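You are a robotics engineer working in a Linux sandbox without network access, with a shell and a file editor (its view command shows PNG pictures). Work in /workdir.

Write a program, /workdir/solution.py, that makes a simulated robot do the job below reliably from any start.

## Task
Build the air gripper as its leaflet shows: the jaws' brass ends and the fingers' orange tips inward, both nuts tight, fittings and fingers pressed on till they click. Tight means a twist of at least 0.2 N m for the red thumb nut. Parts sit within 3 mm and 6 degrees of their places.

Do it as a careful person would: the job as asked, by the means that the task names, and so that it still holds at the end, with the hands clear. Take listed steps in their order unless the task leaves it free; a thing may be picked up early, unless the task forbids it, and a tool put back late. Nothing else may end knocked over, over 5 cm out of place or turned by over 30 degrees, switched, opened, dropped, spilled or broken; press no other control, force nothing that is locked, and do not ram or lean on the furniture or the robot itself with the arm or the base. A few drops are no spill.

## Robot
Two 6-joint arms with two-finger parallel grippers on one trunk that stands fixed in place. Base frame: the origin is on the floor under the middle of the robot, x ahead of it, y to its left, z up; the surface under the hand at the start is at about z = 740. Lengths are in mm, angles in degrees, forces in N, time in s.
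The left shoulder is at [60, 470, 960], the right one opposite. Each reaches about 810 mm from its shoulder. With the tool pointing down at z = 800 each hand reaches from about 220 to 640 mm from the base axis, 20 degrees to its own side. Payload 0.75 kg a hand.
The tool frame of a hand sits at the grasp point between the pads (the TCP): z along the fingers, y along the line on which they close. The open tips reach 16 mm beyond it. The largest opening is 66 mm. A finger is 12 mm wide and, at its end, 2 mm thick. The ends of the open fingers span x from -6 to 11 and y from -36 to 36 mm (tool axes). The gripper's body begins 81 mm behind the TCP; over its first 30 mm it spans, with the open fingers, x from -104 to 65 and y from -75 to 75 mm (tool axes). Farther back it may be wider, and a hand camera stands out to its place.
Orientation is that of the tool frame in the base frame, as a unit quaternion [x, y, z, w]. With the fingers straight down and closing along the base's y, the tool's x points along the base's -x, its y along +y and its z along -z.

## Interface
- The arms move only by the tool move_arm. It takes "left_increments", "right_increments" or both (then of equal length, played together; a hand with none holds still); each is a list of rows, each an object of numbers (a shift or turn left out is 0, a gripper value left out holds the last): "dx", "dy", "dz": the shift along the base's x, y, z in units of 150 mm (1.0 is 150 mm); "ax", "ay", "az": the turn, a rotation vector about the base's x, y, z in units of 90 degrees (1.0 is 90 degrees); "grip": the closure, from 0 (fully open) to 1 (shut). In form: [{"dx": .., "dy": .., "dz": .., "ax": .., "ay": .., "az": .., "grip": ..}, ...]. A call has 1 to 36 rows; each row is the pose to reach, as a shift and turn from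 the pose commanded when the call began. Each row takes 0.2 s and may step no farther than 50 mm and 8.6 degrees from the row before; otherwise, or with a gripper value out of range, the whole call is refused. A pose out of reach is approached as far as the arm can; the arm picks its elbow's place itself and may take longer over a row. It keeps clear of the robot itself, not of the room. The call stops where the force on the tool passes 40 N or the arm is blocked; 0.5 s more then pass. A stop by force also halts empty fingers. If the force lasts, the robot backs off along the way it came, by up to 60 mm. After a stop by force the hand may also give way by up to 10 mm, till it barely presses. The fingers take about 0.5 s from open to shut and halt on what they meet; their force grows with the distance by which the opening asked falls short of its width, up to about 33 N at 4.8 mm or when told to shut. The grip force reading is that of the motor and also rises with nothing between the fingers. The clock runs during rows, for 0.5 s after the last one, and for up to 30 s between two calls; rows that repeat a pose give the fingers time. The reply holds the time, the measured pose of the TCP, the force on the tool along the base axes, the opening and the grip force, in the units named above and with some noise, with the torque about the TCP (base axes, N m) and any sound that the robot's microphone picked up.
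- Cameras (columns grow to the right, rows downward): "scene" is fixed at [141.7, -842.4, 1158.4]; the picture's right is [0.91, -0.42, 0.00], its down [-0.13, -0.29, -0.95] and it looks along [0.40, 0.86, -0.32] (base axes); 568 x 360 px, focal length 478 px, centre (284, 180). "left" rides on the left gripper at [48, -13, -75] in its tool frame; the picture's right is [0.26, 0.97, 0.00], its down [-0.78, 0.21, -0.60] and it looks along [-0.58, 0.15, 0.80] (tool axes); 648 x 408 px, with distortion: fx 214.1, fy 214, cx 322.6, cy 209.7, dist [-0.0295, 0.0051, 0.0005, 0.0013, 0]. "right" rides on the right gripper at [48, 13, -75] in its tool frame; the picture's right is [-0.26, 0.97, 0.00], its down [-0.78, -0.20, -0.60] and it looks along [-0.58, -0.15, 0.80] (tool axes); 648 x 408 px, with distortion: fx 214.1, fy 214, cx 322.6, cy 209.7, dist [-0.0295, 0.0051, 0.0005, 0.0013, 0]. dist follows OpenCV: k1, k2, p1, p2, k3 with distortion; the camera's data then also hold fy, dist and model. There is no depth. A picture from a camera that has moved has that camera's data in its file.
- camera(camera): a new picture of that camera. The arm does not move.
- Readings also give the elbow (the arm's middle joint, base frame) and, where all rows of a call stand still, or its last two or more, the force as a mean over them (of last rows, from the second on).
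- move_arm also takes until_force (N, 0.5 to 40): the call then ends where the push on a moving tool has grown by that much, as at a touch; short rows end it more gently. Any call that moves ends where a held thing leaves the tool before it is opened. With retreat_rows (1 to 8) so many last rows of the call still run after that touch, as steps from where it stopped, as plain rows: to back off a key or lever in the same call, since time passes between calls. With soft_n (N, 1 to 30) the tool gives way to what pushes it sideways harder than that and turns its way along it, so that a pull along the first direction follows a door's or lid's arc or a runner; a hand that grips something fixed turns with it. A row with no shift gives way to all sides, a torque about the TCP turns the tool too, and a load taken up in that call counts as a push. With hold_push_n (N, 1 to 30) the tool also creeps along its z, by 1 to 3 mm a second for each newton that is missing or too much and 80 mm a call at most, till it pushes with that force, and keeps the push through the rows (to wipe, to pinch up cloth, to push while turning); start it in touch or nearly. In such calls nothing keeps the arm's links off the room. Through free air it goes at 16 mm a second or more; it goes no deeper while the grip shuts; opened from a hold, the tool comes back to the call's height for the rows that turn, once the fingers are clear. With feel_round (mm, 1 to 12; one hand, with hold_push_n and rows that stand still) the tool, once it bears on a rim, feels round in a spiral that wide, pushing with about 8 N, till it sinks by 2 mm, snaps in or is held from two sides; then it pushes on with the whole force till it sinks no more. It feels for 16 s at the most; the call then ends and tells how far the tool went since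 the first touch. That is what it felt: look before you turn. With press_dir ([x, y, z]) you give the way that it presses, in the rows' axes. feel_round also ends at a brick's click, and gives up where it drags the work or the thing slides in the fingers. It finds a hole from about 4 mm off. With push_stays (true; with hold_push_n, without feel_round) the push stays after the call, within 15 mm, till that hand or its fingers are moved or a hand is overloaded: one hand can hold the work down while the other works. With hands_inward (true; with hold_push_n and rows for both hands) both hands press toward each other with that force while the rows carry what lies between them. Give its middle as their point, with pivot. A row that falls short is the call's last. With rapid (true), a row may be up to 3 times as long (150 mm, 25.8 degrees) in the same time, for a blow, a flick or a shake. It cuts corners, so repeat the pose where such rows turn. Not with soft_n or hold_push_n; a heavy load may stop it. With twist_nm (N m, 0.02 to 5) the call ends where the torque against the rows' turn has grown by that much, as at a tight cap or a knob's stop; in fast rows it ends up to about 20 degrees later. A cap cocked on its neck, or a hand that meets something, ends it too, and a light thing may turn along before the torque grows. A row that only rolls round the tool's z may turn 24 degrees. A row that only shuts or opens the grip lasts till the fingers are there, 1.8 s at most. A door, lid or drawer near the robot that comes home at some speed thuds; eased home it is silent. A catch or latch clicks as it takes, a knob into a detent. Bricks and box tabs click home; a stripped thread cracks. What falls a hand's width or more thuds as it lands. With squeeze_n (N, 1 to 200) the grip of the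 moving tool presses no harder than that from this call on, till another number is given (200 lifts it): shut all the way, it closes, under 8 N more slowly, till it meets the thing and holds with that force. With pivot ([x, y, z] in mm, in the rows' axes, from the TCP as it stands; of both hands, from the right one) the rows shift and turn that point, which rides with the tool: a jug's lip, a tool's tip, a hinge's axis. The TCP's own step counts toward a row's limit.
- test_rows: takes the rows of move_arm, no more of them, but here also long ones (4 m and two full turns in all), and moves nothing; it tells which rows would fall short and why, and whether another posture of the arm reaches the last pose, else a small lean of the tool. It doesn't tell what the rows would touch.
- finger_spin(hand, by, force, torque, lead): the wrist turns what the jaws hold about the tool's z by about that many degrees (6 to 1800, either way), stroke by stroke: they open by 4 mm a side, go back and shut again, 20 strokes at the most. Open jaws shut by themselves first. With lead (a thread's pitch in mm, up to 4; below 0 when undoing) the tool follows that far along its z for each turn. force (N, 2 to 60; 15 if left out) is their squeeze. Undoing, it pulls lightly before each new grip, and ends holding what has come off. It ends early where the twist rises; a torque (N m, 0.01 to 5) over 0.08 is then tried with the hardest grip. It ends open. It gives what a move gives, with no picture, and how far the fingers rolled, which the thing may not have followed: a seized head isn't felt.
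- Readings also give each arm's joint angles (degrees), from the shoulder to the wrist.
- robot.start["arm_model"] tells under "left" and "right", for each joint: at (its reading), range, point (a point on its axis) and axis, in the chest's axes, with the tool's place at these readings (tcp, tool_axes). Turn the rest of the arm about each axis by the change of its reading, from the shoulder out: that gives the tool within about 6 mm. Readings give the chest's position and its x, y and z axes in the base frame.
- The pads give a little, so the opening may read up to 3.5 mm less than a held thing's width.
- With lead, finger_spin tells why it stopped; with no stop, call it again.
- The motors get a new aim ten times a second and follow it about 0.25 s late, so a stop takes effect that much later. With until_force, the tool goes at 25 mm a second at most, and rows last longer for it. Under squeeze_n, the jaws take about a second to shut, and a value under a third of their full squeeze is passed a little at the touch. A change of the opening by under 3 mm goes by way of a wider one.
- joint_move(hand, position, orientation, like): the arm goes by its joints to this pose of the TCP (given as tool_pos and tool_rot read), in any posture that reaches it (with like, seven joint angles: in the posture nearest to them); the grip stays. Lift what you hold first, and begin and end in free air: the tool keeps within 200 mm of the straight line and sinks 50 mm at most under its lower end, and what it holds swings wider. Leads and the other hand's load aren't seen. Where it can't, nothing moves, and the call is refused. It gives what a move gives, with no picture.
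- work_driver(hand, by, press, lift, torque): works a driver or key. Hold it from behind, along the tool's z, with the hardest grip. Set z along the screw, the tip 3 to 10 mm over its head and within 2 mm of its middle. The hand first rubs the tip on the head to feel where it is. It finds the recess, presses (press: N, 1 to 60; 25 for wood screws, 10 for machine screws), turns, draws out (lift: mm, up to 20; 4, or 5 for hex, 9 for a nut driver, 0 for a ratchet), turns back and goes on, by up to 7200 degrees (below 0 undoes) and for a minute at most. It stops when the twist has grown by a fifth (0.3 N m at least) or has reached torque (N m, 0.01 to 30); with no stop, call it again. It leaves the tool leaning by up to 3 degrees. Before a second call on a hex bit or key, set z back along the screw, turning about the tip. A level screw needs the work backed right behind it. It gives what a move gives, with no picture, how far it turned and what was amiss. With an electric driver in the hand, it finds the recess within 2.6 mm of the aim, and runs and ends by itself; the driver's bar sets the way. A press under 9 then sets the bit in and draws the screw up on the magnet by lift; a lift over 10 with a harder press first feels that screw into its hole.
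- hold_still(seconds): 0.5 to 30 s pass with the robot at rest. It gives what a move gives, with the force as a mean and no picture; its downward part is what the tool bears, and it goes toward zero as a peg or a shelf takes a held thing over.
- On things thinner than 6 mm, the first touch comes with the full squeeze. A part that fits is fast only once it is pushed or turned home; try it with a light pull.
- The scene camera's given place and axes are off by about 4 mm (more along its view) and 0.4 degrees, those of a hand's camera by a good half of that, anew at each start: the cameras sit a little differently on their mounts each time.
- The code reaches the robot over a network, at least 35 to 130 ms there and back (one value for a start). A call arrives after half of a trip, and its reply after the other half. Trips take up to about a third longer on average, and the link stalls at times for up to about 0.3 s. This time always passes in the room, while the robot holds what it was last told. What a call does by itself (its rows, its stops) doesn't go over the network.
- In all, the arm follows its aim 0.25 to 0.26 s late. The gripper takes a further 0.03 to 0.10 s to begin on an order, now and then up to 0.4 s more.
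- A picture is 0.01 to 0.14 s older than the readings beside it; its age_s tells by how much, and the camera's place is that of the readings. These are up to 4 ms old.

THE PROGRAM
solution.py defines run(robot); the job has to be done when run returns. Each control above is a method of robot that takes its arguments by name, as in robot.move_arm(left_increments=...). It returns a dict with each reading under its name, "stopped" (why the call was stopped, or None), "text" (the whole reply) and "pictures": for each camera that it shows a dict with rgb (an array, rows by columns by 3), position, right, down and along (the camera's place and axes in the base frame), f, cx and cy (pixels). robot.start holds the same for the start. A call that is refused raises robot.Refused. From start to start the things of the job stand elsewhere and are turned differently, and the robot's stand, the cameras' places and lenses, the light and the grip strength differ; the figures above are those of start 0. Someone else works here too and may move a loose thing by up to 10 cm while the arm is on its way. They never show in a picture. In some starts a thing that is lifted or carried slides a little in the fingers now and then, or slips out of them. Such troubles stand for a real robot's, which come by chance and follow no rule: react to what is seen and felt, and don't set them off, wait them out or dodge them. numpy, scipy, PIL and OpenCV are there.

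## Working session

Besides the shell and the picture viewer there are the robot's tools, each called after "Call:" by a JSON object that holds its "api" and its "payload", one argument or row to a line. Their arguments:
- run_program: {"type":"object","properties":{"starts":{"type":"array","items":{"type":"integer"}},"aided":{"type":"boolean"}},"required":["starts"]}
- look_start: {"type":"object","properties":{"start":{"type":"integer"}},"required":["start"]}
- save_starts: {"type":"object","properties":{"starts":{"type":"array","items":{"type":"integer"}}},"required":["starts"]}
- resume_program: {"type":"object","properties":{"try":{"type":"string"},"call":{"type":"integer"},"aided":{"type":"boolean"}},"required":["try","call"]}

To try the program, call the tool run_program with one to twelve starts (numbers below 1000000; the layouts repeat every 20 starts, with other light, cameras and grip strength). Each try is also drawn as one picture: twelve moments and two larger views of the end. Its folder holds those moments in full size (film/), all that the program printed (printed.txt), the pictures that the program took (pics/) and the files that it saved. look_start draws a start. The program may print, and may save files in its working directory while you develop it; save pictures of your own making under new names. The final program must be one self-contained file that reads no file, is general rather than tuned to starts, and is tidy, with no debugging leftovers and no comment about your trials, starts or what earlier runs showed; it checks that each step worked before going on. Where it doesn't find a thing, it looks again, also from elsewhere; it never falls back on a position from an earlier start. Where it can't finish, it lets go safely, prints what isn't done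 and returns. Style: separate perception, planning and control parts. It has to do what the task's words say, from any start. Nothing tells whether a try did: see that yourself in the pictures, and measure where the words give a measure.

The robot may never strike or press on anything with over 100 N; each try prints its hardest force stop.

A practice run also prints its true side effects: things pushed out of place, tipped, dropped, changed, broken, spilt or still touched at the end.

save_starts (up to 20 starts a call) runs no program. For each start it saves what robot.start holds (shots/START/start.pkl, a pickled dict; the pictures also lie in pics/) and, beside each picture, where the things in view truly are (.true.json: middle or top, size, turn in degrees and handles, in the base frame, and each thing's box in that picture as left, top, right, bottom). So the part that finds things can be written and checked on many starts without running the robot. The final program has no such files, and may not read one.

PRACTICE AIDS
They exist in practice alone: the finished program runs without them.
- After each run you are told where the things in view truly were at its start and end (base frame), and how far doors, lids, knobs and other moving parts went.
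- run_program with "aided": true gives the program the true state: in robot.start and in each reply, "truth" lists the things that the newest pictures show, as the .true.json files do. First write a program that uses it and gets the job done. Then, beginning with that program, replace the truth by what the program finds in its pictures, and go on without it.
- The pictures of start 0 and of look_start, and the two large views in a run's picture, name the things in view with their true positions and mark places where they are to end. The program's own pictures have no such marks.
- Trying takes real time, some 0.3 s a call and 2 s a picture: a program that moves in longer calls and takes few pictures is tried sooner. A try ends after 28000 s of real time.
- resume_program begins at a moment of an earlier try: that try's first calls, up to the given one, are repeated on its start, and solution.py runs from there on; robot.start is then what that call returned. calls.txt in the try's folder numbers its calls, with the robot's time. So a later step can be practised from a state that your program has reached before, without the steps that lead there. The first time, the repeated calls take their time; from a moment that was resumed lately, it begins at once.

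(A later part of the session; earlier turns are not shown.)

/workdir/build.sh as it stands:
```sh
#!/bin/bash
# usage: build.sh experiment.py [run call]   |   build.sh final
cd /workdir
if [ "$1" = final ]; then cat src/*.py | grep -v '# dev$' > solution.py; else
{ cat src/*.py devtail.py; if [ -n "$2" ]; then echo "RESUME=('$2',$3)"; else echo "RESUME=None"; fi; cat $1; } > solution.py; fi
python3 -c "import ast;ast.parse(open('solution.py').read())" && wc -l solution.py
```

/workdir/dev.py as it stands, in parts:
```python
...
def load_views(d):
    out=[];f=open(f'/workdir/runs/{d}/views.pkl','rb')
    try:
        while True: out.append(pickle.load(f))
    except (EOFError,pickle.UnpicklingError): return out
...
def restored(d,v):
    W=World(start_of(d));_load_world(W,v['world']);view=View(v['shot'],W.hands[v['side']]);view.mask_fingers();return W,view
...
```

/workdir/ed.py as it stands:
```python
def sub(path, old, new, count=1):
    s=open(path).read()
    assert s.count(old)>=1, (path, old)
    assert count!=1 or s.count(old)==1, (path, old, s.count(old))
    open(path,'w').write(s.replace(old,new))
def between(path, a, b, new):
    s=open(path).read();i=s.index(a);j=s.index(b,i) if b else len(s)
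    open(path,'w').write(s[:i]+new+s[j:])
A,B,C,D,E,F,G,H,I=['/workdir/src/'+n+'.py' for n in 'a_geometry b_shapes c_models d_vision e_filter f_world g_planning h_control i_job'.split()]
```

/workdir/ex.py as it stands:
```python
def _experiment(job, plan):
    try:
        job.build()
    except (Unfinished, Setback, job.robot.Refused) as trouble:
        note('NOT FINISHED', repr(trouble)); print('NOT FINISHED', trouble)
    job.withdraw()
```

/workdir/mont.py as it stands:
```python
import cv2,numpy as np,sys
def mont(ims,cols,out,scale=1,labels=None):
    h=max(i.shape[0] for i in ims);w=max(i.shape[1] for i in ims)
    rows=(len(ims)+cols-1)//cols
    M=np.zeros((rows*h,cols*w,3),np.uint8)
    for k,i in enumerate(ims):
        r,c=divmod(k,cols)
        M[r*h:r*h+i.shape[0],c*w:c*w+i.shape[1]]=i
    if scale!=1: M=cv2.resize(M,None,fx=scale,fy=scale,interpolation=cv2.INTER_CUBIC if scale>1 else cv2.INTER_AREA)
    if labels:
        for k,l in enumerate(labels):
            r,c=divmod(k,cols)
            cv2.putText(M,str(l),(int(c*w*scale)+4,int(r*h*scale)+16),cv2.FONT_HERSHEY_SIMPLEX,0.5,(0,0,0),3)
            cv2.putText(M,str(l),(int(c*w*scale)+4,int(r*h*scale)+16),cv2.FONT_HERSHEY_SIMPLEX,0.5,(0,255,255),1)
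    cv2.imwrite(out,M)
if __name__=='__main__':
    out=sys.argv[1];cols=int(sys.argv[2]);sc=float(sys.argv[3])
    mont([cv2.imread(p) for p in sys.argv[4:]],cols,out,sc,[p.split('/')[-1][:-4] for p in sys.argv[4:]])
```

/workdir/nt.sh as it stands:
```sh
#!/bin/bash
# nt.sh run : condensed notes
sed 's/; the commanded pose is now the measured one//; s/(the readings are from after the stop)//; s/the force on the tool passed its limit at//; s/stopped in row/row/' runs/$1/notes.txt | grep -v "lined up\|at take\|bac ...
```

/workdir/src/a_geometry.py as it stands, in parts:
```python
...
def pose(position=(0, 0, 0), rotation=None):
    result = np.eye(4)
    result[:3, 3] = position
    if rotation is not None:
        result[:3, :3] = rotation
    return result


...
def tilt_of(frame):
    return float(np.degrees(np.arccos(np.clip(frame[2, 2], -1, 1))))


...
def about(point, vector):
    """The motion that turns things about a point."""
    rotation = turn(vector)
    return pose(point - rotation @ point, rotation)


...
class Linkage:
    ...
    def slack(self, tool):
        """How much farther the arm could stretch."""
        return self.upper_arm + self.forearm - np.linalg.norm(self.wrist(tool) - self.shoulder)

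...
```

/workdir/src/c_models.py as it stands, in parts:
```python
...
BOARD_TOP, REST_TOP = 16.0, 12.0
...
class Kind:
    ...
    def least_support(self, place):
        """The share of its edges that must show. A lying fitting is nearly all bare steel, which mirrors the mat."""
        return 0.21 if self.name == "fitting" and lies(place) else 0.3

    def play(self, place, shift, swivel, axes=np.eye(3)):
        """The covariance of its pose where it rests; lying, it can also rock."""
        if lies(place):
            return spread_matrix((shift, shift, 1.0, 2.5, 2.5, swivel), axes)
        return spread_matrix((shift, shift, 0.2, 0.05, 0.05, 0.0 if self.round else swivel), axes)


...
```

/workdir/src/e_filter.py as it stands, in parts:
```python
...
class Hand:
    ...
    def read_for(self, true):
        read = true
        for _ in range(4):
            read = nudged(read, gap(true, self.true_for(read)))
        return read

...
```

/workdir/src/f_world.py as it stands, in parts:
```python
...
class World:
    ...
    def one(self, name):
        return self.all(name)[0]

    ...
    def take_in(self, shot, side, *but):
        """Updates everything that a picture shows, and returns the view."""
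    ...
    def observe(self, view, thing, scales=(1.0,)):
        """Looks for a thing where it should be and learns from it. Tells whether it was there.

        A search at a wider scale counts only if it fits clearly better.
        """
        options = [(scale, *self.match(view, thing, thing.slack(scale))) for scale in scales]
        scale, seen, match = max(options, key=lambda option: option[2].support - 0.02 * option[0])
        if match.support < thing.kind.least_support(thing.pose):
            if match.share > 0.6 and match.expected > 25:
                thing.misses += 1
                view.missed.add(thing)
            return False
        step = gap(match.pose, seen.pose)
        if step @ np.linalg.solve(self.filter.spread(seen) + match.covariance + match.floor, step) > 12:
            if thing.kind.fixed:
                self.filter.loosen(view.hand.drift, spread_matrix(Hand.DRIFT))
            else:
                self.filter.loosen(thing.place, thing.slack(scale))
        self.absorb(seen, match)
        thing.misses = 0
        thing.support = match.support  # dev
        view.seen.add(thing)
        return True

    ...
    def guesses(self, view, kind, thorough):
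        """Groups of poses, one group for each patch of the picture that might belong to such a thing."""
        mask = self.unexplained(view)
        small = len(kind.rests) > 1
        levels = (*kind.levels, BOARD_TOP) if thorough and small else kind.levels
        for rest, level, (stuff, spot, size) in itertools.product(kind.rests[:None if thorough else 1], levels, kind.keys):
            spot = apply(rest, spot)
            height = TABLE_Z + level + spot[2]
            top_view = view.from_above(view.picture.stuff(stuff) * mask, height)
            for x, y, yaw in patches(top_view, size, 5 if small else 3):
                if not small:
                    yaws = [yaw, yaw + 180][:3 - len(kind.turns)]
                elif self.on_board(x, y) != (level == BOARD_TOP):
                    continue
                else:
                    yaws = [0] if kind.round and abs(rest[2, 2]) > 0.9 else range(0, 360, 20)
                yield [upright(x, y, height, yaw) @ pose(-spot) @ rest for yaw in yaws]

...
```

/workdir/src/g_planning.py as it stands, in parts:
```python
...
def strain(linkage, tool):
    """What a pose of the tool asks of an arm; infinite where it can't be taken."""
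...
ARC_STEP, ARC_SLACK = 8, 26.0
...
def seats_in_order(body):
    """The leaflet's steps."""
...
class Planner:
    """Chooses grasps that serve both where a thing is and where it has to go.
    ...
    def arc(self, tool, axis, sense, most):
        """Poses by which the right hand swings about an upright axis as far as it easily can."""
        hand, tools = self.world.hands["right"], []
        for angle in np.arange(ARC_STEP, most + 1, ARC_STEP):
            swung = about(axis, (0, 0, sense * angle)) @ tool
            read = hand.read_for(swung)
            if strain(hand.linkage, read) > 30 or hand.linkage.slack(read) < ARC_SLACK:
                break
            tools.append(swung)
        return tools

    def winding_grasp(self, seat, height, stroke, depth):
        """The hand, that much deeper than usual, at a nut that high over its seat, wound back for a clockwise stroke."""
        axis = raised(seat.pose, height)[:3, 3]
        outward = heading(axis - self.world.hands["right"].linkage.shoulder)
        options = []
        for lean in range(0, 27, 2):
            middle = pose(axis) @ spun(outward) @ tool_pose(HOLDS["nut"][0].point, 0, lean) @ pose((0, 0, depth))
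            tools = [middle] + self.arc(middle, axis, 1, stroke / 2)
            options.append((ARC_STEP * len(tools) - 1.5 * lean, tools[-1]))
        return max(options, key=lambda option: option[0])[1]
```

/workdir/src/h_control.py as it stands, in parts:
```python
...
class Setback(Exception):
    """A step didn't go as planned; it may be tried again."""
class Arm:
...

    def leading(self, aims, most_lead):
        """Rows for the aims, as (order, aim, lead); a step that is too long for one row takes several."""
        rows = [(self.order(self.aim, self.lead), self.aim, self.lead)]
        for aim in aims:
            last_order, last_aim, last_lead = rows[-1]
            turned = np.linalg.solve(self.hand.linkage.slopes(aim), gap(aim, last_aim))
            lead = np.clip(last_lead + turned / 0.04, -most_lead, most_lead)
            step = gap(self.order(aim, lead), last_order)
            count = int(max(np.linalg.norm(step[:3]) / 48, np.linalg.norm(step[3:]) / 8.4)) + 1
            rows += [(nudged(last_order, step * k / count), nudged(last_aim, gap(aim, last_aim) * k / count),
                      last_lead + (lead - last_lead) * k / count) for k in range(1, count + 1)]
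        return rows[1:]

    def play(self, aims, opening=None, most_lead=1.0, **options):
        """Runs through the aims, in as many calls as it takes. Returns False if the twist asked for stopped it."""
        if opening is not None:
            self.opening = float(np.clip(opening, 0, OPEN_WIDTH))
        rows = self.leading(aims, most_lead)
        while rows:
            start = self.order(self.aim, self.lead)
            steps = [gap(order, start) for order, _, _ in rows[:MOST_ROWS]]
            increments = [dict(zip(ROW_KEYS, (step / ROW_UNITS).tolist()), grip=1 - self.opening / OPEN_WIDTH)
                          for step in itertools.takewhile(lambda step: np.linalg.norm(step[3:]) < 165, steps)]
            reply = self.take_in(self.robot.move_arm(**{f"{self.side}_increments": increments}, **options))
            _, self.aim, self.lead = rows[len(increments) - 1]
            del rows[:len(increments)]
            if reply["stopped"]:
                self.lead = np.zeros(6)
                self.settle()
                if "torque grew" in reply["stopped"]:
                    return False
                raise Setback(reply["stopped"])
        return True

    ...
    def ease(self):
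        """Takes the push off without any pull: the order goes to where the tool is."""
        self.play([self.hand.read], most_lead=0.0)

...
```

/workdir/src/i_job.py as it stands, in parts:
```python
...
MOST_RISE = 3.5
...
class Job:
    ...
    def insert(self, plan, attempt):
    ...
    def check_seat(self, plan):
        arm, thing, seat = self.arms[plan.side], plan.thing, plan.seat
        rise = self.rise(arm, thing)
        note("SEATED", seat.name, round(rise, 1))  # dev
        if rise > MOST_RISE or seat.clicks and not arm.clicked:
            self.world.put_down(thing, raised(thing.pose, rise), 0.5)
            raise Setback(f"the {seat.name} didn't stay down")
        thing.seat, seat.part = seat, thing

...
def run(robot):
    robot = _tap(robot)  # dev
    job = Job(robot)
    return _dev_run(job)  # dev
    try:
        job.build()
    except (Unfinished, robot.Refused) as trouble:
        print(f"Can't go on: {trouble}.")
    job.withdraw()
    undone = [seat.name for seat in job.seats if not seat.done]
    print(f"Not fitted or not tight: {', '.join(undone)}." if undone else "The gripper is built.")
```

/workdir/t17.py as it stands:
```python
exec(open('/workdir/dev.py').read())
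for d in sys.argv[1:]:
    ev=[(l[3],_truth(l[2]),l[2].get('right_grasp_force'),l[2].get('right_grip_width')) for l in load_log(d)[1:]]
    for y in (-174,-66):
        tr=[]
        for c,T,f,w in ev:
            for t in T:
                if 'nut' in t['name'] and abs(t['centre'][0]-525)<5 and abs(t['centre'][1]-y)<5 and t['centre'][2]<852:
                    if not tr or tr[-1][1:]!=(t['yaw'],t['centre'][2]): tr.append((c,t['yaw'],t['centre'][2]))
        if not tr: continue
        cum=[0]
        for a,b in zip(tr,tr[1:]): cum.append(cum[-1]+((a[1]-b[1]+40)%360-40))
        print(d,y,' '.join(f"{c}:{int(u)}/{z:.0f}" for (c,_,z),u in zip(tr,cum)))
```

View /workdir/v/a.png

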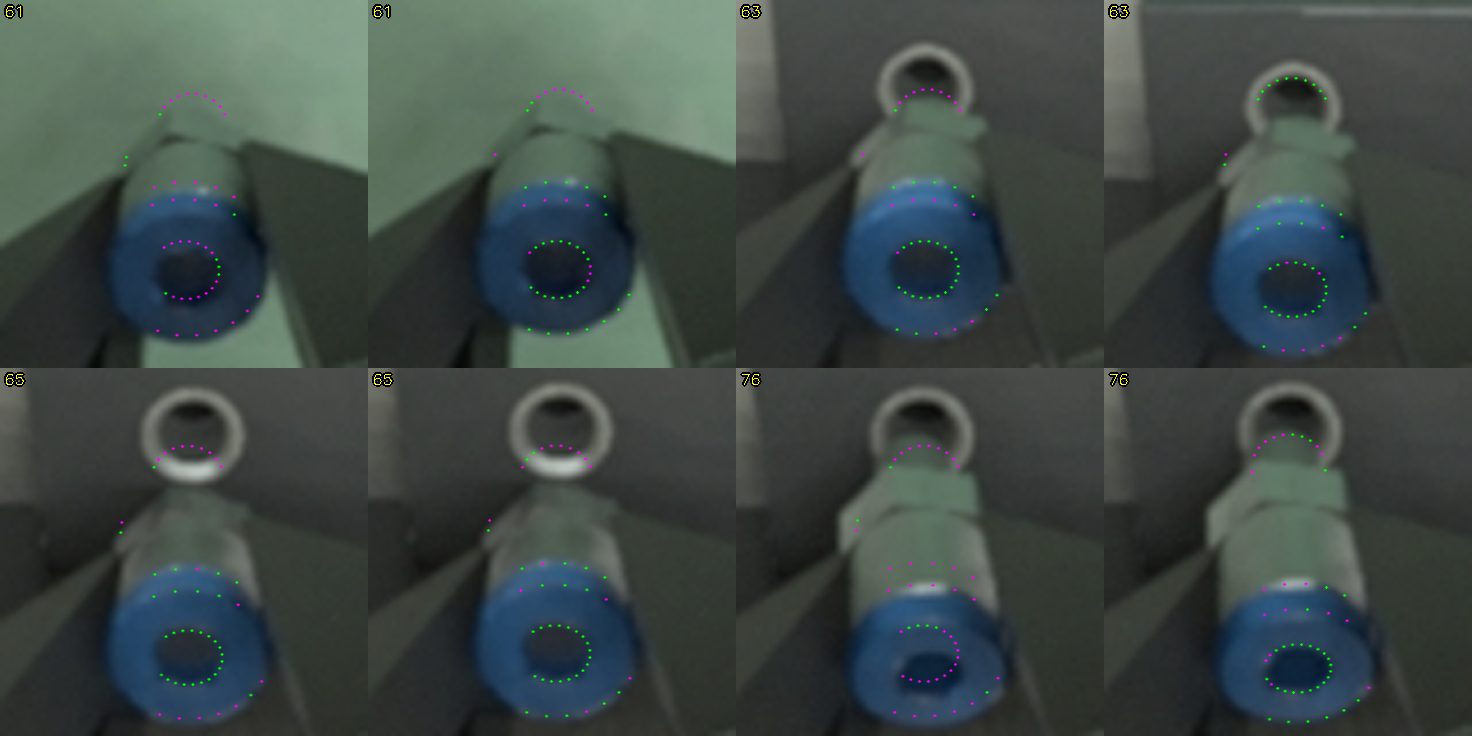

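```bash
cd /workdir && cat > /tmp/e3.py <<'E'
import sys; sys.path.insert(0,'/workdir')
from ed import *
sub(F,'option[2].support - 0.02 * option[0])','option[2].support - 0.045 * option[0])')
sub(F,'''        scale, seen, match = max(options, key=lambda option: option[2].support - 0.045 * option[0])
        if match.support < thing.kind.least_support(thing.pose):
''','''        options = [option for option in options if option[2].support >= thing.kind.least_support(thing.pose)] or options
        scale, seen, match = max(options, key=lambda option: option[2].support - 0.045 * option[0])
        if match.support < thing.kind.least_support(thing.pose):
''')
sub(F,'''        levels = (*kind.levels, BOARD_TOP) if thorough and small else kind.levels
        for rest, level, (stuff, spot, size) in itertools.product(kind.rests[:None if thorough else 1], levels, kind.keys):''',
'''        rests, levels = (kind.rests, kind.levels + (BOARD_TOP,) * small) if thorough else (kind.rests[:1], kind.levels[:1])
        for rest, level, (stuff, spot, size) in itertools.product(rests, levels, kind.keys):''')
sub(G,'''        """Poses by which the right hand swings about an upright axis as far as it easily can."""''','''        """Poses, one at least, by which the right hand swings about an upright axis as far as it easily can."""''')
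sub(G,'''        for angle in np.arange(ARC_STEP, most + 1, ARC_STEP):
            swung = about(axis, (0, 0, sense * angle)) @ tool
            read = hand.read_for(swung)
            if strain(hand.linkage, read) > 30 or hand.linkage.slack(read) < ARC_SLACK:
                break''','''        for angle in np.arange(ARC_STEP, most + 1, ARC_STEP):
            swung = about(axis, (0, 0, sense * angle)) @ tool
            read = hand.read_for(swung)
            if tools and (strain(hand.linkage, read) > 30 or hand.linkage.slack(read) < ARC_SLACK):
                break''')
sub(G,'''        for lean in range(0, 27, 2):''','''        for lean in range(0, 29, 2):''')
sub(G,'''            tools = [middle] + self.arc(middle, axis, 1, stroke / 2)
            options.append((ARC_STEP * len(tools) - 1.5 * lean, tools[-1]))''','''            tools = self.arc(middle, axis, 1, stroke / 2)
            options.append((2 * ARC_STEP * len(tools) / stroke - lean / 100, tools[-1]))''')
sub(H,'def leading(self, aims, most_lead):','def leading(self, aims, keep_lead):')
sub(H,'lead = np.clip(last_lead + turned / 0.04, -most_lead, most_lead)','lead = last_lead if keep_lead else np.clip(last_lead + turned / 0.04, -1, 1)')
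sub(H,'opening=None, most_lead=1.0, **options','opening=None, keep_lead=False, **options')
sub(H,'self.leading(aims, most_lead)','self.leading(aims, keep_lead)')
sub(H,'''        """Takes the push off without any pull: the order goes to where the tool is."""
        self.play([self.hand.read], most_lead=0.0)''','''        """Takes most of the push off, but never pulls: the order still leads the way it last went."""
        self.play([self.hand.read], keep_lead=True)''')
sub(I,'''        if rise > MOST_RISE or seat.clicks and not arm.clicked:''','''        if not (arm.clicked if seat.clicks else rise < MOST_RISE):''')
E
python3 /tmp/e3.py; cat > t25.py <<'E'
from dev import *
for run in ('018_start33','018_start39','018_start41'):
    V=load_views(run);W,view=restored(run,V[-1] if run.endswith('33') else V[-12]);P=Planner(W);seats=seats_in_order(W.one('body'))
    for k in (9,10):
        for h,st,d in ((7,296,2),(2,296,2),(0.3,134,2),(0,48,2),(0,48,7)):
            T=P.winding_grasp(seats[k],h,st,d);a=P.arc(T,seats[k].pose[:3,3],-1,st);hand=W.hands['right']
            print(f"{180-tilt_of(T):.0f}/{8*len(a)}/s{min(hand.linkage.slack(hand.read_for(t)) for t in [T]+a):.0f}",end=' ')
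        print('|',end=' ')
    print()
E
python3 t25.py
```

```text
0/296/s42 0/296/s43 0/128/s43 0/48/s44 0/48/s44 | 26/112/s27 20/88/s26 26/112/s28 16/48/s32 16/48/s32 | 
0/296/s43 0/296/s44 0/128/s44 0/48/s44 0/48/s45 | 20/96/s27 20/96/s27 24/112/s26 14/48/s27 14/48/s27 | 
0/296/s54 0/296/s55 0/128/s55 0/48/s55 0/48/s56 | 20/112/s28 20/112/s29 26/128/s27 12/48/s30 12/48/s30 | 
```

```bash
cd /workdir && cat > /tmp/e4.py <<'E'
import sys; sys.path.insert(0,'/workdir')
from ed import *
sub(H,'''            reply = self.take_in(self.robot.move_arm(**{f"{self.side}_increments": increments}, **options))
''','''            try:
                reply = self.take_in(self.robot.move_arm(**{f"{self.side}_increments": increments}, **options))
            except self.robot.Refused as refusal:
                raise Setback(refusal) from refusal
''')
sub(I,'except (Unfinished, robot.Refused) as trouble:','except Unfinished as trouble:')
E
python3 /tmp/e4.py; ./build.sh ex.py; cat > nt2.sh <<'E'
#!/bin/bash
# nt2.sh run : only the unusual
./nt.sh $1 | awk '/sunk to/{hold=$0; next} /STIRRED|pushed/{if (hold!="") print hold; hold=""; print; next} /SETBACK|LOST|FOUND|!!|NEW PLACE|TIGHT|Trace|Error|END|NOT FIN|RESISTS/{print; next} /PLAN/{sub(/ yaw.*\) | yaw.* seat /," ");p=p $0 "; "} /SEATED/{print p $NF; p=""}' | grep -v "heard: snap\|dowel\|steel shaft\|torque grew" | sed 's/PLAN //g; s/ right lean/ r/g; s/ left lean/ l/g' | cut -c1-170
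python3 t17.py $1 | awk '{print $2, $NF}' | tr '\n' ' '; echo
E
chmod +x nt2.sh
```

```text
2317 solution.py
```

Call:
{"api": "run_program", "payload": {
  "starts": [44,49,56,53,47,55],
  "aided": true
}}

```text
start 44: the program ran to its end; ended at 1014 s after 468 calls; force stops 0; side effects: none; picture: runs/019_start44/film.png
truly, at the start (base frame, mm): gripper piston middle [453.0, 67.0, 773.0], turned 128.0 degrees; jaw guide middle [348.0, -251.0, 748.0], turned -66.0 degrees; blue cover plate middle [543.0, -307.0, 754.0], turned -99.0 degrees; sliding jaw middle [613.0, -234.0, 755.0], turned 91.0 degrees; yellow sensor middle [324.0, 36.0, 766.0], turned 128.0 degrees; sliding jaw middle [620.0, -287.0, 755.0], turned -112.0 degrees; yellow sensor middle [372.0, 73.0, 766.0], turned 128.0 degrees; gripper finger middle [666.0, -157.0, 766.0], turned -105.0 degrees; air fitting middle [358.0, -7.0, 761.0], turned 128.0 degrees; red thumb nut middle [392.0, -50.0, 769.0], turned 128.0 degrees; gripper finger middle [619.0, -392.0, 766.0], turned 117.0 degrees; air fitting middle [406.0, 30.0, 761.0], turned 128.0 degrees; red thumb nut middle [439.0, -13.0, 769.0], turned 128.0 degrees; kit board middle [406.0, 30.0, 752.0], turned -52.0 degrees
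truly, at the end (base frame, mm): gripper piston middle [525.0, -120.0, 795.0], turned 89.0 degrees; jaw guide middle [525.0, -119.0, 806.0], turned -91.0 degrees; blue cover plate middle [525.0, -120.0, 816.0], turned -90.0 degrees; yellow sensor middle [525.0, -202.0, 788.0], turned 132.0 degrees; yellow sensor middle [525.0, -38.0, 788.0], turned 151.0 degrees; gripper finger middle [525.0, -104.0, 846.0], turned 88.0 degrees; air fitting middle [482.0, -95.0, 787.0], turned 92.0 degrees; red thumb nut middle [525.0, -174.0, 832.0], turned 73.0 degrees; gripper finger middle [525.0, -137.0, 846.0], turned -91.0 degrees; air fitting middle [482.0, -145.0, 787.0], turned 91.0 degrees; red thumb nut middle [525.0, -66.0, 832.0], turned 88.0 degrees; plate rest middle [544.0, -307.0, 746.0], turned -99.0 degrees; steel shaft middle [480.0, -531.0, 760.0], turned -90.0 degrees; steel shaft middle [480.0, -563.0, 760.0], turned -90.0 degrees; steel shaft middle [480.0, -595.0, 760.0], turned -90.0 degrees; shaft cradle middle [480.0, -595.0, 749.0], turned -90.0 degrees
Starting over with the jaw: the jaw isn't where it was.

start 49: the program ran to its end; ended at 1143 s after 580 calls; force stops 0; side effects: none; picture: runs/019_start49/film.png
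truly, at the start (base frame, mm): gripper piston middle [569.0, 101.0, 773.0], turned 83.0 degrees; jaw guide middle [367.0, -245.0, 748.0], turned -75.0 degrees; blue cover plate middle [508.0, -365.0, 754.0], turned -78.0 degrees; sliding jaw middle [683.0, -170.0, 755.0], turned 106.0 degrees; yellow sensor middle [457.0, 171.0, 766.0], turned 83.0 degrees; sliding jaw middle [590.0, -339.0, 755.0], turned -80.0 degrees; yellow sensor middle [516.0, 163.0, 766.0], turned 83.0 degrees; gripper finger middle [619.0, -131.0, 766.0], turned -79.0 degrees; air fitting middle [450.0, 116.0, 761.0], turned 83.0 degrees; red thumb nut middle [443.0, 62.0, 769.0], turned 83.0 degrees; gripper finger middle [571.0, -268.0, 766.0], turned 95.0 degrees; air fitting middle [509.0, 109.0, 761.0], turned 83.0 degrees; red thumb nut middle [503.0, 54.0, 769.0], turned 83.0 degrees; kit board middle [509.0, 109.0, 752.0], turned -97.0 degrees; plate rest middle [508.0, -365.0, 746.0], turned -78.0 degrees
truly, at the end (base frame, mm): gripper piston middle [525.0, -120.0, 795.0], turned 45.0 degrees; jaw guide middle [526.0, -120.0, 806.0], turned -90.0 degrees; blue cover plate middle [525.0, -120.0, 816.0], turned -90.0 degrees; sliding jaw middle [525.0, -101.0, 817.0], turned 90.0 degrees; yellow sensor middle [525.0, -202.0, 788.0], turned 76.0 degrees; gripper finger middle [526.0, -137.0, 846.0], turned -91.0 degrees; air fitting middle [482.0, -95.0, 787.0], turned 15.0 degrees; red thumb nut middle [525.0, -174.0, 832.0], turned 18.0 degrees; gripper finger middle [525.0, -104.0, 846.0], turned 90.0 degrees; air fitting middle [482.0, -145.0, 787.0], turned 17.0 degrees; red thumb nut middle [525.0, -66.0, 832.0], turned 52.0 degrees; plate rest middle [507.0, -365.0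, 746.0], turned -78.0 degrees; steel shaft middle [480.0, -531.0, 760.0], turned -90.0 degrees; steel shaft middle [480.0, -563.0, 760.0], turned -90.0 degrees; steel shaft middle [480.0, -595.0, 760.0], turned -90.0 degrees; shaft cradle middle [480.0, -595.0, 749.0], turned -90.0 degrees

start 56: the program ran to its end; ended at 1104 s after 550 calls; force stops 0; side effects: none; picture: runs/019_start56/film.png
truly, at the start (base frame, mm): gripper piston middle [572.0, 97.0, 773.0], turned 74.0 degrees; jaw guide middle [416.0, -199.0, 748.0], turned -83.0 degrees; blue cover plate middle [524.0, -306.0, 754.0], turned -100.0 degrees; sliding jaw middle [627.0, -132.0, 755.0], turned 62.0 degrees; yellow sensor middle [473.0, 184.0, 766.0], turned 74.0 degrees; sliding jaw middle [634.0, -337.0, 755.0], turned -60.0 degrees; yellow sensor middle [530.0, 167.0, 766.0], turned 74.0 degrees; gripper finger middle [640.0, -276.0, 766.0], turned -89.0 degrees; air fitting middle [457.0, 131.0, 761.0], turned 74.0 degrees; red thumb nut middle [442.0, 79.0, 769.0], turned 74.0 degrees; gripper finger middle [620.0, -399.0, 766.0], turned 103.0 degrees; air fitting middle [515.0, 114.0, 761.0], turned 74.0 degrees; red thumb nut middle [499.0, 62.0, 769.0], turned 74.0 degrees; kit board middle [515.0, 114.0, 752.0], turned -106.0 degrees; plate rest middle [524.0, -306.0, 746.0], turned -100.0 degrees
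truly, at the end (base frame, mm): gripper piston middle [525.0, -120.0, 795.0], turned 20.0 degrees; jaw guide middle [524.0, -120.0, 806.0], turned -90.0 degrees; blue cover plate middle [524.0, -120.0, 816.0], turned -90.0 degrees; yellow sensor middle [525.0, -202.0, 788.0], turned 60.0 degrees; sliding jaw middle [524.0, -101.0, 817.0], turned 90.0 degrees; gripper finger middle [524.0, -139.0, 846.0], turned -91.0 degrees; air fitting middle [482.0, -95.0, 787.0], turned 15.0 degrees; red thumb nut middle [525.0, -174.0, 832.0], turned 14.0 degrees; gripper finger middle [524.0, -104.0, 846.0], turned 90.0 degrees; air fitting middle [482.0, -145.0, 787.0], turned 1.0 degrees; red thumb nut middle [525.0, -66.0, 832.0], turned 49.0 degrees; plate rest middle [523.0, -306.0, 746.0], turned -100.0 degrees; steel shaft middle [480.0, -531.0, 760.0], turned -90.0 degrees; steel shaft middle [480.0, -563.0, 760.0], turned -90.0 degrees; steel shaft middle [480.0, -595.0, 760.0], turned -90.0 degrees; shaft cradle middle [480.0, -595.0, 749.0], turned -90.0 degrees
Trying again: the guide catches on its way in.

start 53: the program ran to its end; ended at 1044 s after 532 calls; force stops 0; side effects: none; picture: runs/019_start53/film.png
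truly, at the start (base frame, mm): gripper piston middle [491.0, 94.0, 773.0], turned 105.0 degrees; jaw guide middle [387.0, -245.0, 748.0], turned -103.0 degrees; blue cover plate middle [535.0, -352.0, 754.0], turned -92.0 degrees; sliding jaw middle [609.0, -263.0, 755.0], turned 86.0 degrees; yellow sensor middle [361.0, 117.0, 766.0], turned 105.0 degrees; sliding jaw middle [620.0, -367.0, 755.0], turned -99.0 degrees; yellow sensor middle [419.0, 133.0, 766.0], turned 105.0 degrees; gripper finger middle [630.0, -187.0, 766.0], turned -93.0 degrees; air fitting middle [375.0, 64.0, 761.0], turned 105.0 degrees; red thumb nut middle [389.0, 11.0, 769.0], turned 105.0 degrees; gripper finger middle [650.0, -257.0, 766.0], turned 117.0 degrees; air fitting middle [433.0, 79.0, 761.0], turned 105.0 degrees; red thumb nut middle [447.0, 26.0, 769.0], turned 105.0 degrees; kit board middle [433.0, 79.0, 752.0], turned -75.0 degrees; plate rest middle [535.0, -352.0, 746.0], turned -92.0 degrees
truly, at the end (base frame, mm): gripper piston middle [525.0, -121.0, 795.0], turned 59.0 degrees; jaw guide middle [525.0, -121.0, 806.0], turned -90.0 degrees; blue cover plate middle [525.0, -120.0, 816.0], turned -90.0 degrees; yellow sensor middle [525.0, -38.0, 788.0], turned 135.0 degrees; sliding jaw middle [525.0, -142.0, 817.0], turned -90.0 degrees; yellow sensor middle [525.0, -202.0, 788.0], turned 105.0 degrees; gripper finger middle [525.0, -104.0, 846.0], turned 89.0 degrees; air fitting middle [482.0, -95.0, 787.0], turned 74.0 degrees; red thumb nut middle [525.0, -174.0, 832.0], turned 44.0 degrees; gripper finger middle [525.0, -139.0, 846.0], turned -90.0 degrees; air fitting middle [482.0, -145.0, 787.0], turned 45.0 degrees; red thumb nut middle [525.0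, -66.0, 832.0], turned 75.0 degrees; plate rest middle [535.0, -352.0, 746.0], turned -92.0 degrees; steel shaft middle [480.0, -531.0, 760.0], turned -90.0 degrees; steel shaft middle [480.0, -563.0, 760.0], turned -90.0 degrees; kit board middle [434.0, 76.0, 752.0], turned -74.0 degrees
Trying again: the sensor catches on its way in.

start 47: the program ran to its end; ended at 1274 s after 605 calls; force stops 0; side effects: none; picture: runs/019_start47/film.png
truly, at the start (base frame, mm): gripper piston middle [507.0, 141.0, 773.0], turned 111.0 degrees; jaw guide middle [383.0, -273.0, 748.0], turned -85.0 degrees; blue cover plate middle [508.0, -317.0, 754.0], turned -65.0 degrees; sliding jaw middle [619.0, -198.0, 755.0], turned 82.0 degrees; yellow sensor middle [375.0, 150.0, 766.0], turned 111.0 degrees; sliding jaw middle [657.0, -204.0, 755.0], turned -121.0 degrees; yellow sensor middle [431.0, 171.0, 766.0], turned 111.0 degrees; gripper finger middle [654.0, -150.0, 766.0], turned -77.0 degrees; air fitting middle [394.0, 99.0, 761.0], turned 111.0 degrees; red thumb nut middle [414.0, 47.0, 769.0], turned 111.0 degrees; gripper finger middle [683.0, -259.0, 766.0], turned 84.0 degrees; air fitting middle [451.0, 120.0, 761.0], turned 111.0 degrees; red thumb nut middle [470.0, 69.0, 769.0], turned 111.0 degrees; kit board middle [451.0, 120.0, 752.0], turned -69.0 degrees; plate rest middle [508.0, -317.0, 746.0], turned -65.0 degrees
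truly, at the end (base frame, mm): gripper piston middle [525.0, -121.0, 795.0], turned 56.0 degrees; jaw guide middle [524.0, -120.0, 806.0], turned -90.0 degrees; blue cover plate middle [525.0, -120.0, 816.0], turned 90.0 degrees; sliding jaw middle [524.0, -102.0, 817.0], turned 90.0 degrees; yellow sensor middle [525.0, -202.0, 788.0], turned 106.0 degrees; yellow sensor middle [525.0, -38.0, 788.0], turned 105.0 degrees; gripper finger middle [524.0, -104.0, 846.0], turned 90.0 degrees; air fitting middle [482.0, -95.0, 787.0], turned 112.0 degrees; red thumb nut middle [525.0, -174.0, 832.0], turned 55.0 degrees; gripper finger middle [525.0, -138.0, 846.0], turned -90.0 degrees; air fitting middle [482.0, -145.0, 787.0], turned 45.0 degrees; red thumb nut middle [525.0, -66.0, 832.0], turned 82.0 degrees; plate rest middle [507.0, -317.0, 746.0], turned -65.0 degrees; steel shaft middle [480.0, -531.0, 760.0], turned -90.0 degrees; kit board middle [450.0, 118.0, 752.0], turned -69.0 degrees; steel shaft middle [480.0, -563.0, 760.0], turned -90.0 degrees
Trying again: the fitting doesn't click.
Trying again: the fitting doesn't click.
Trying again: the fitting doesn't click.

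start 55: the program ran to its end; ended at 1050 s after 529 calls; force stops 0; side effects: none; picture: runs/019_start55/film.png
truly, at the start (base frame, mm): gripper piston middle [485.0, 120.0, 773.0], turned 92.0 degrees; jaw guide middle [424.0, -345.0, 748.0], turned -84.0 degrees; blue cover plate middle [526.0, -351.0, 754.0], turned -93.0 degrees; sliding jaw middle [609.0, -257.0, 755.0], turned 133.0 degrees; yellow sensor middle [363.0, 171.0, 766.0], turned 92.0 degrees; sliding jaw middle [634.0, -372.0, 755.0], turned -51.0 degrees; yellow sensor middle [423.0, 173.0, 766.0], turned 92.0 degrees; gripper finger middle [628.0, -175.0, 766.0], turned -91.0 degrees; air fitting middle [365.0, 116.0, 761.0], turned 92.0 degrees; red thumb nut middle [366.0, 61.0, 769.0], turned 92.0 degrees; gripper finger middle [586.0, -413.0, 766.0], turned 85.0 degrees; air fitting middle [425.0, 118.0, 761.0], turned 92.0 degrees; red thumb nut middle [426.0, 63.0, 769.0], turned 92.0 degrees; kit board middle [425.0, 118.0, 752.0], turned -88.0 degrees; plate rest middle [526.0, -351.0, 746.0], turned -93.0 degrees
truly, at the end (base frame, mm): gripper piston middle [525.0, -120.0, 795.0], turned 42.0 degrees; jaw guide middle [525.0, -121.0, 806.0], turned -90.0 degrees; blue cover plate middle [525.0, -120.0, 816.0], turned -90.0 degrees; sliding jaw middle [525.0, -139.0, 817.0], turned -90.0 degrees; yellow sensor middle [525.0, -202.0, 788.0], turned 89.0 degrees; gripper finger middle [525.0, -136.0, 846.0], turned -90.0 degrees; air fitting middle [482.0, -95.0, 787.0], turned 61.0 degrees; red thumb nut middle [525.0, -174.0, 832.0], turned 25.0 degrees; gripper finger middle [524.0, -104.0, 846.0], turned 90.0 degrees; air fitting middle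 [482.0, -145.0, 787.0], turned 27.0 degrees; red thumb nut middle [525.0, -66.0, 832.0], turned 37.0 degrees; plate rest middle [525.0, -351.0, 746.0], turned -93.0 degrees; steel shaft middle [480.0, -531.0, 760.0], turned -90.0 degrees; kit board middle [422.0, 116.0, 752.0], turned -87.0 degrees; steel shaft middle [480.0, -563.0, 760.0], turned -90.0 degrees; steel shaft middle [480.0, -595.0, 760.0], turned -90.0 degrees
Trying again: the sensor catches on its way in.
Starting over with the piston: the piston isn't where it was.
```

```bash
cd /workdir; for s in 44 49 56 53 47 55; do echo "== $s"; ./nt2.sh 019_start$s | grep -v "^\[[0-9]* [0-9]*s\] [a-z]* [rl].* -\?[0-2]\.[0-9]$"; done
```

```text
== 44
[148 263s] sunk to 8.2 [ 0.4  0.9 -4.2 -0.4  0.8  0. ] [3.6 2.2 1.9]
[149 267s] STIRRED [-0.1  1.  -0.5 -0.3  0.6 -0.3] [18.3 12.4 -4.1]
[155 280s]    ?? NEW PLACE sliding jaw [681.0, -277.0, 755.0] yaw 92.0 tilt 0 [740.0, 771.0]
[156 280s] LOST jaw [ 612.9 -230.1  739.9]
[156 280s] SETBACK the jaw isn't where it was
[160 305s] FOUND jaw True 0.35 [ 681.3 -272.5  740. ] -179 0
[270 608s] turned 66 RESISTS height 0.2 twist -0.14 [11.   6.8  4.2] 24.1 [ -1.9  -1.   -4.4   1.2  -0.2 -37.8] (90, 832.0)
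[300 638s]    !! move_arm  right hand out of reach, approached as far as the arm can: row 1 (row 1: the arm can't take that pose from this posture; short by 0.0 mm and 3.
[309 654s] TIGHT 4 0.04 (73, 832.0)
[369 881s] turned 104 RESISTS height 0.4 twist -0.22 [6.8 9.7 4.5] 24.2 [-0.6  0.2  0.3  3.5 -0.8 -7.9] (99, 832.0)
[428 940s] TIGHT 4 -0.12 (88, 832.0)
[468 1014s] END real 1822 cpu 198
-174 305:2192/832 -66 424:2192/832 
== 49
[47 99s] sunk to 6.0 [-1.4 -0.1 -4.1  0.3  0.5  0.2] [-13.1 -13.1   4.8]
[48 103s] STIRRED [-0.8 -0.1 -1.6  0.3  0.4 -0.1] [14.6 14.3 -3.3]
[81 159s] sunk to 6.0 [-1.1 -0.8 -3.7  0.2 -0.1  0. ] [-12.2  -9.8   4.4]
[82 163s] STIRRED [-1.4 -0.2 -0.9 -0.  -0.5 -0.1] [ 8.2  7.5 -3.4]
[117 220s] sunk to 9.0 [-0.1 -0.4 -3.4 -0.3  0.4 -0.1] [1.8 0.9 2.5]
[118 223s] STIRRED [ 0.3  0.6 -1.1 -0.3  0.1 -0.2] [ 6.   4.3 -3.6]
[226 409s] sunk to 7.0 [-0.2 -0.6 -3.9 -0.3  0.2  0.2] [-11.3  -8.6  -0.5]
[227 413s] STIRRED [-0.8 -1.  -3.2  0.   0.3  0. ] [ 3.5  2.7 -3.6]
[258 476s] sunk to 7.0 [ 0.7  0.2 -3.5  0.1  0.  -0. ] [-9.9 -8.2  2.2]
[259 479s] STIRRED [-1.2 -3.  -2.9 -0.3  0.4 -0. ] [17.5 12.9 -2.7]
[336 711s] turned 56 RESISTS height 0.2 twist -0.2 [2.9 3.  1.7] 24.5 [ -2.5  -1.7  -4.9   1.8   0.6 -47.6] (40, 832.0)
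[417 791s] TIGHT 4 0.05 (18, 832.0)
[479 1015s] turned 2 RESISTS height 0.0 twist -0.08 [-11.1  -8.9  -4.8] 24.9 [ -1.6   0.2  -0.1   0.7   0.2 -46.3] (62, 832.0)
[538 1072s] TIGHT 4 -0.12 (52, 832.0)
[580 1142s] END real 1915 cpu 177
-174 412:2192/832 -66 527:2184/832 
== 56
[42 98s] sunk to 6.0 [-1.2 -0.5 -3.6 -0.6  0.   0.1] [-8.5 -6.9  3.3]
[43 102s] STIRRED [-0.8  0.  -2.1 -0.5 -0.3  0.2] [ 5.3  4.5 -3.6]
[77 157s] sunk to -3.0 [-0.7 -0.5 -3.9  0.2  0.3 -0.1] [-1.1  0.3  6.4]
[78 158s] pushed, off [-0.7 -0.3  0.8  0.2  0.4 -0.1] [ 0.6  0.2 15.1]
[197 355s] sunk to 8.2 [ 0.1  0.2 -4.6 -0.4  0.5 -0.2] [1.5 1.2 1.9]
[198 359s] STIRRED [-0.1  0.6 -4.1 -0.2  0.4 -0. ] [16.  12.5 -3.6]
[198 359s] SETBACK in deliver the guide catches on its way in
[333 698s] turned 64 RESISTS height 0.2 twist -0.16 [1.7 1.1 0.1] 24.4 [ -2.   -1.4  -4.7   1.7   0.1 -40.4] (32, 832.0)
[380 745s] TIGHT 4 0.04 (14, 832.0)
[439 960s] turned 98 RESISTS height 0.4 twist -0.02 [5.5 6.7 5.2] 25.0 [ -0.8   1.2  -0.2   2.9  -1.3 -29.9] (58, 832.0)
[498 1016s] TIGHT 4 -0.1 (49, 832.0)
[550 1104s] END real 1921 cpu 181
-174 378:2191/832 -66 494:2186/832 
== 53
[36 78s] sunk to -3.0 [-0.9 -0.2 -4.4 -0.1  0.4  0.2] [-1.3  0.2  4.9]
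[37 79s] pushed, off [-0.9 -0.4 -0.3 -0.2  0.5  0.2] [-6.6 -5.6 14.3]
[87 160s] sunk to 9.0 [ 0.4 -0.7 -3.5 -0.5  0.2  0.2] [3.9 2.9 3.7]
[88 164s] STIRRED [ 0.2 -1.  -0.3 -0.5  0.2 -0.1] [17.7 12.6 -3.2]
[100 184s]    ?? NEW PLACE red thumb nut [391.0, 7.0, 769.0] yaw 106.0 tilt 0 [756.0, 783.0]
[122 220s] sunk to 3.0 [ 0.3 -0.3 -3.5 -0.2  0.   0.1] [3.2 2.6 3.4]
[123 224s] STIRRED [ 0.  -0.5 -3.7 -0.3 -0.  -0.1] [13.2  8.7 -3.1]
[123 224s] SETBACK in deliver the sensor catches on its way in
[160 286s] sunk to 8.0 [ 0.2  0.6 -3.9  0.1  0.2  0.3] [-5.3 -4.1  5.9]
[161 290s] STIRRED [0.1 0.4 0.1 0.1 0.2 0.2] [17.2 13.7 -2.4]
[298 610s] turned 50 RESISTS height 0.2 twist -0.14 [-2.  -0.8 -0.1] 24.2 [  1.5   0.6   0.7   1.1  -0.8 -54. ] (58, 832.0)
[350 661s] TIGHT 4 0.02 (44, 832.0)
[478 949s] TIGHT 4 -0.1 (75, 832.0)
[532 1044s] END real 1839 cpu 169
-174 348:2191/832 -66 475:2191/832 
== 47
[55 144s] sunk to -3.0 [-1.5 -0.6 -3.8 -0.5  0.3 -0.1] [0.3 1.1 6.1]
[56 145s] pushed, off [-1.8 -1.  -0.5 -0.5  0.4 -0.2] [-5.2 -4.6 15.5]
[57 146s] pushed, off [-2.3 -1.4 -0.3 -0.7  0.6 -0.2] [-9.8 -7.6 22.7]
[58 147s]    !! move_arm  heard: pop
[58 147s] SETBACK in deliver the fitting doesn't click
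[63 153s] sunk to 6.0 [-0.3 -0.5 -3.9 -0.2  0.5 -0.3] [2.  2.6 5.3]
[64 157s] STIRRED [-1.1 -0.1 -2.  -0.1  0.3 -0.1] [ 4.7  4.3 -6.2]
[66 159s] sunk to -3.0 [-0.9 -0.3 -4.4 -0.3  0.3 -0.5] [2.3 2.8 4. ]
[67 160s] pushed, off [-1.6 -0.6 -0.4 -0.5  0.5 -0.5] [-4.1 -4.  14.3]
[68 162s] pushed, off [-2.3 -1.1 -0.6 -0.7  0.9 -0.3] [-7.7 -6.  22.2]
[69 163s] pushed, off [-3.  -1.5 -0.6 -0.9  1.1 -0.3] [-11.6 -10.9  27.7]
[70 164s]    !! move_arm  heard: pop
[70 164s] SETBACK in deliver the fitting doesn't click
[75 170s] sunk to 6.0 [-0.8 -1.2 -3.3 -0.3  0.4 -0.1] [2.3 1.4 5.2]
[76 174s] STIRRED [-1.9 -0.9 -1.1 -0.2  0.1  0.2] [ 8.5  7.5 -5.9]
[78 176s] sunk to -3.0 [-1.7 -0.8 -3.6 -0.4  0.3  0.1] [ 0.8 -0.2  6.6]
[79 177s] pushed, off [-2.  -1.2 -0.2 -0.4  0.4 -0.1] [-6.8 -5.2 16.5]
[80 178s]    !! move_arm  heard: pop
[80 178s] SETBACK in deliver the fitting doesn't click
[101 215s] sunk to -3.0 [ 0.   0.2 -3.5  0.2  0.6 -0. ] [1.9 1.4 5.7]
[102 216s] pushed, off [-0.5 -0.   0.6  0.1  0.6  0.1] [ 5.   5.6 12.8]
[257 495s] LOST jaw [ 399.7 -136.9  740.2]
[259 513s] FOUND jaw True 0.41 [ 399.8 -136.6  740. ] -149 0
[378 841s] turned 52 RESISTS height 0.2 twist -0.04 [4.9 2.4 1.8] 24.7 [ -1.5  -1.7  -4.6   0.9   0.2 -52.3] (79, 832.0)
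[430 892s] TIGHT 4 0.03 (55, 832.0)
[494 1119s] turned 75 RESISTS height 0.2 twist -0.07 [7.9 8.1 6.8] 24.5 [  1.    1.    0.4   3.   -0.9 -21.2] (90, 832.0)
[554 1179s] TIGHT 4 -0.09 (82, 832.0)
[605 1274s] END real 2110 cpu 262
-174 428:2195/832 -66 548:2183/832 
== 55
[35 76s] sunk to 1.5 [-2.2 -1.  -6.8 -0.1  0.4  0.2] [-2.3 -1.   7.4]
[36 80s] STIRRED [-1.7 -1.1 -1.5  0.1  0.1  0.1] [ 7.6  8.  -4.7]
[37 81s] sunk to -3.0 [-1.6 -1.  -3.7 -0.1  0.3 -0.2] [1.3 1.6 5.2]
[38 82s] pushed, off [-1.4 -0.7  0.5 -0.1  0.4 -0.2] [-5.9 -4.  15. ]
[104 192s] sunk to 3.0 [ 0.5 -0.7 -5.5 -0.3  0.6 -0.3] [5.  4.6 3.5]
[105 196s] STIRRED [ 0.3 -0.6 -5.5  0.   0.4 -0.4] [14.8 12.6 -2.9]
[105 196s] SETBACK in deliver the sensor catches on its way in
[162 296s]    ?? NEW PLACE gripper piston [302.0, 1.0, 757.0] yaw 74.0 tilt 0 [740.0, 775.0]
[163 296s] LOST piston [329.4 -47.6 740. ]
[163 296s] SETBACK the piston isn't where it was
[167 304s] FOUND piston True 0.62 [302.7  -0.9 740. ] 0 0
[316 659s] turned 56 RESISTS height 0.2 twist -0.15 [-1.5 -0.8 -0.4] 24.9 [ -1.9  -1.4  -4.7   1.7   0.8 -48.2] (50, 832.0)
[369 712s] TIGHT 4 0.02 (25, 832.0)
[428 923s] turned 93 RESISTS height 0.4 twist -0.12 [3.4 4.7 4.3] 24.8 [ -0.5   2.2  -0.8   2.6  -0.8 -35. ] (60, 832.0)
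[488 983s] TIGHT 4 -0.14 (37, 832.0)
[523 1039s] sunk to -3.0 [ 0.9 -0.1 -3.2 -0.3 -0.  -0.1] [2.5 1.9 5.6]
[524 1040s] pushed, off [ 0.3 -0.5  0.9 -0.4  0.3 -0.1] [ 2.4  1.1 12.6]
[529 1050s] END real 1806 cpu 171
-174 363:2195/832 -66 468:2198/832 
```

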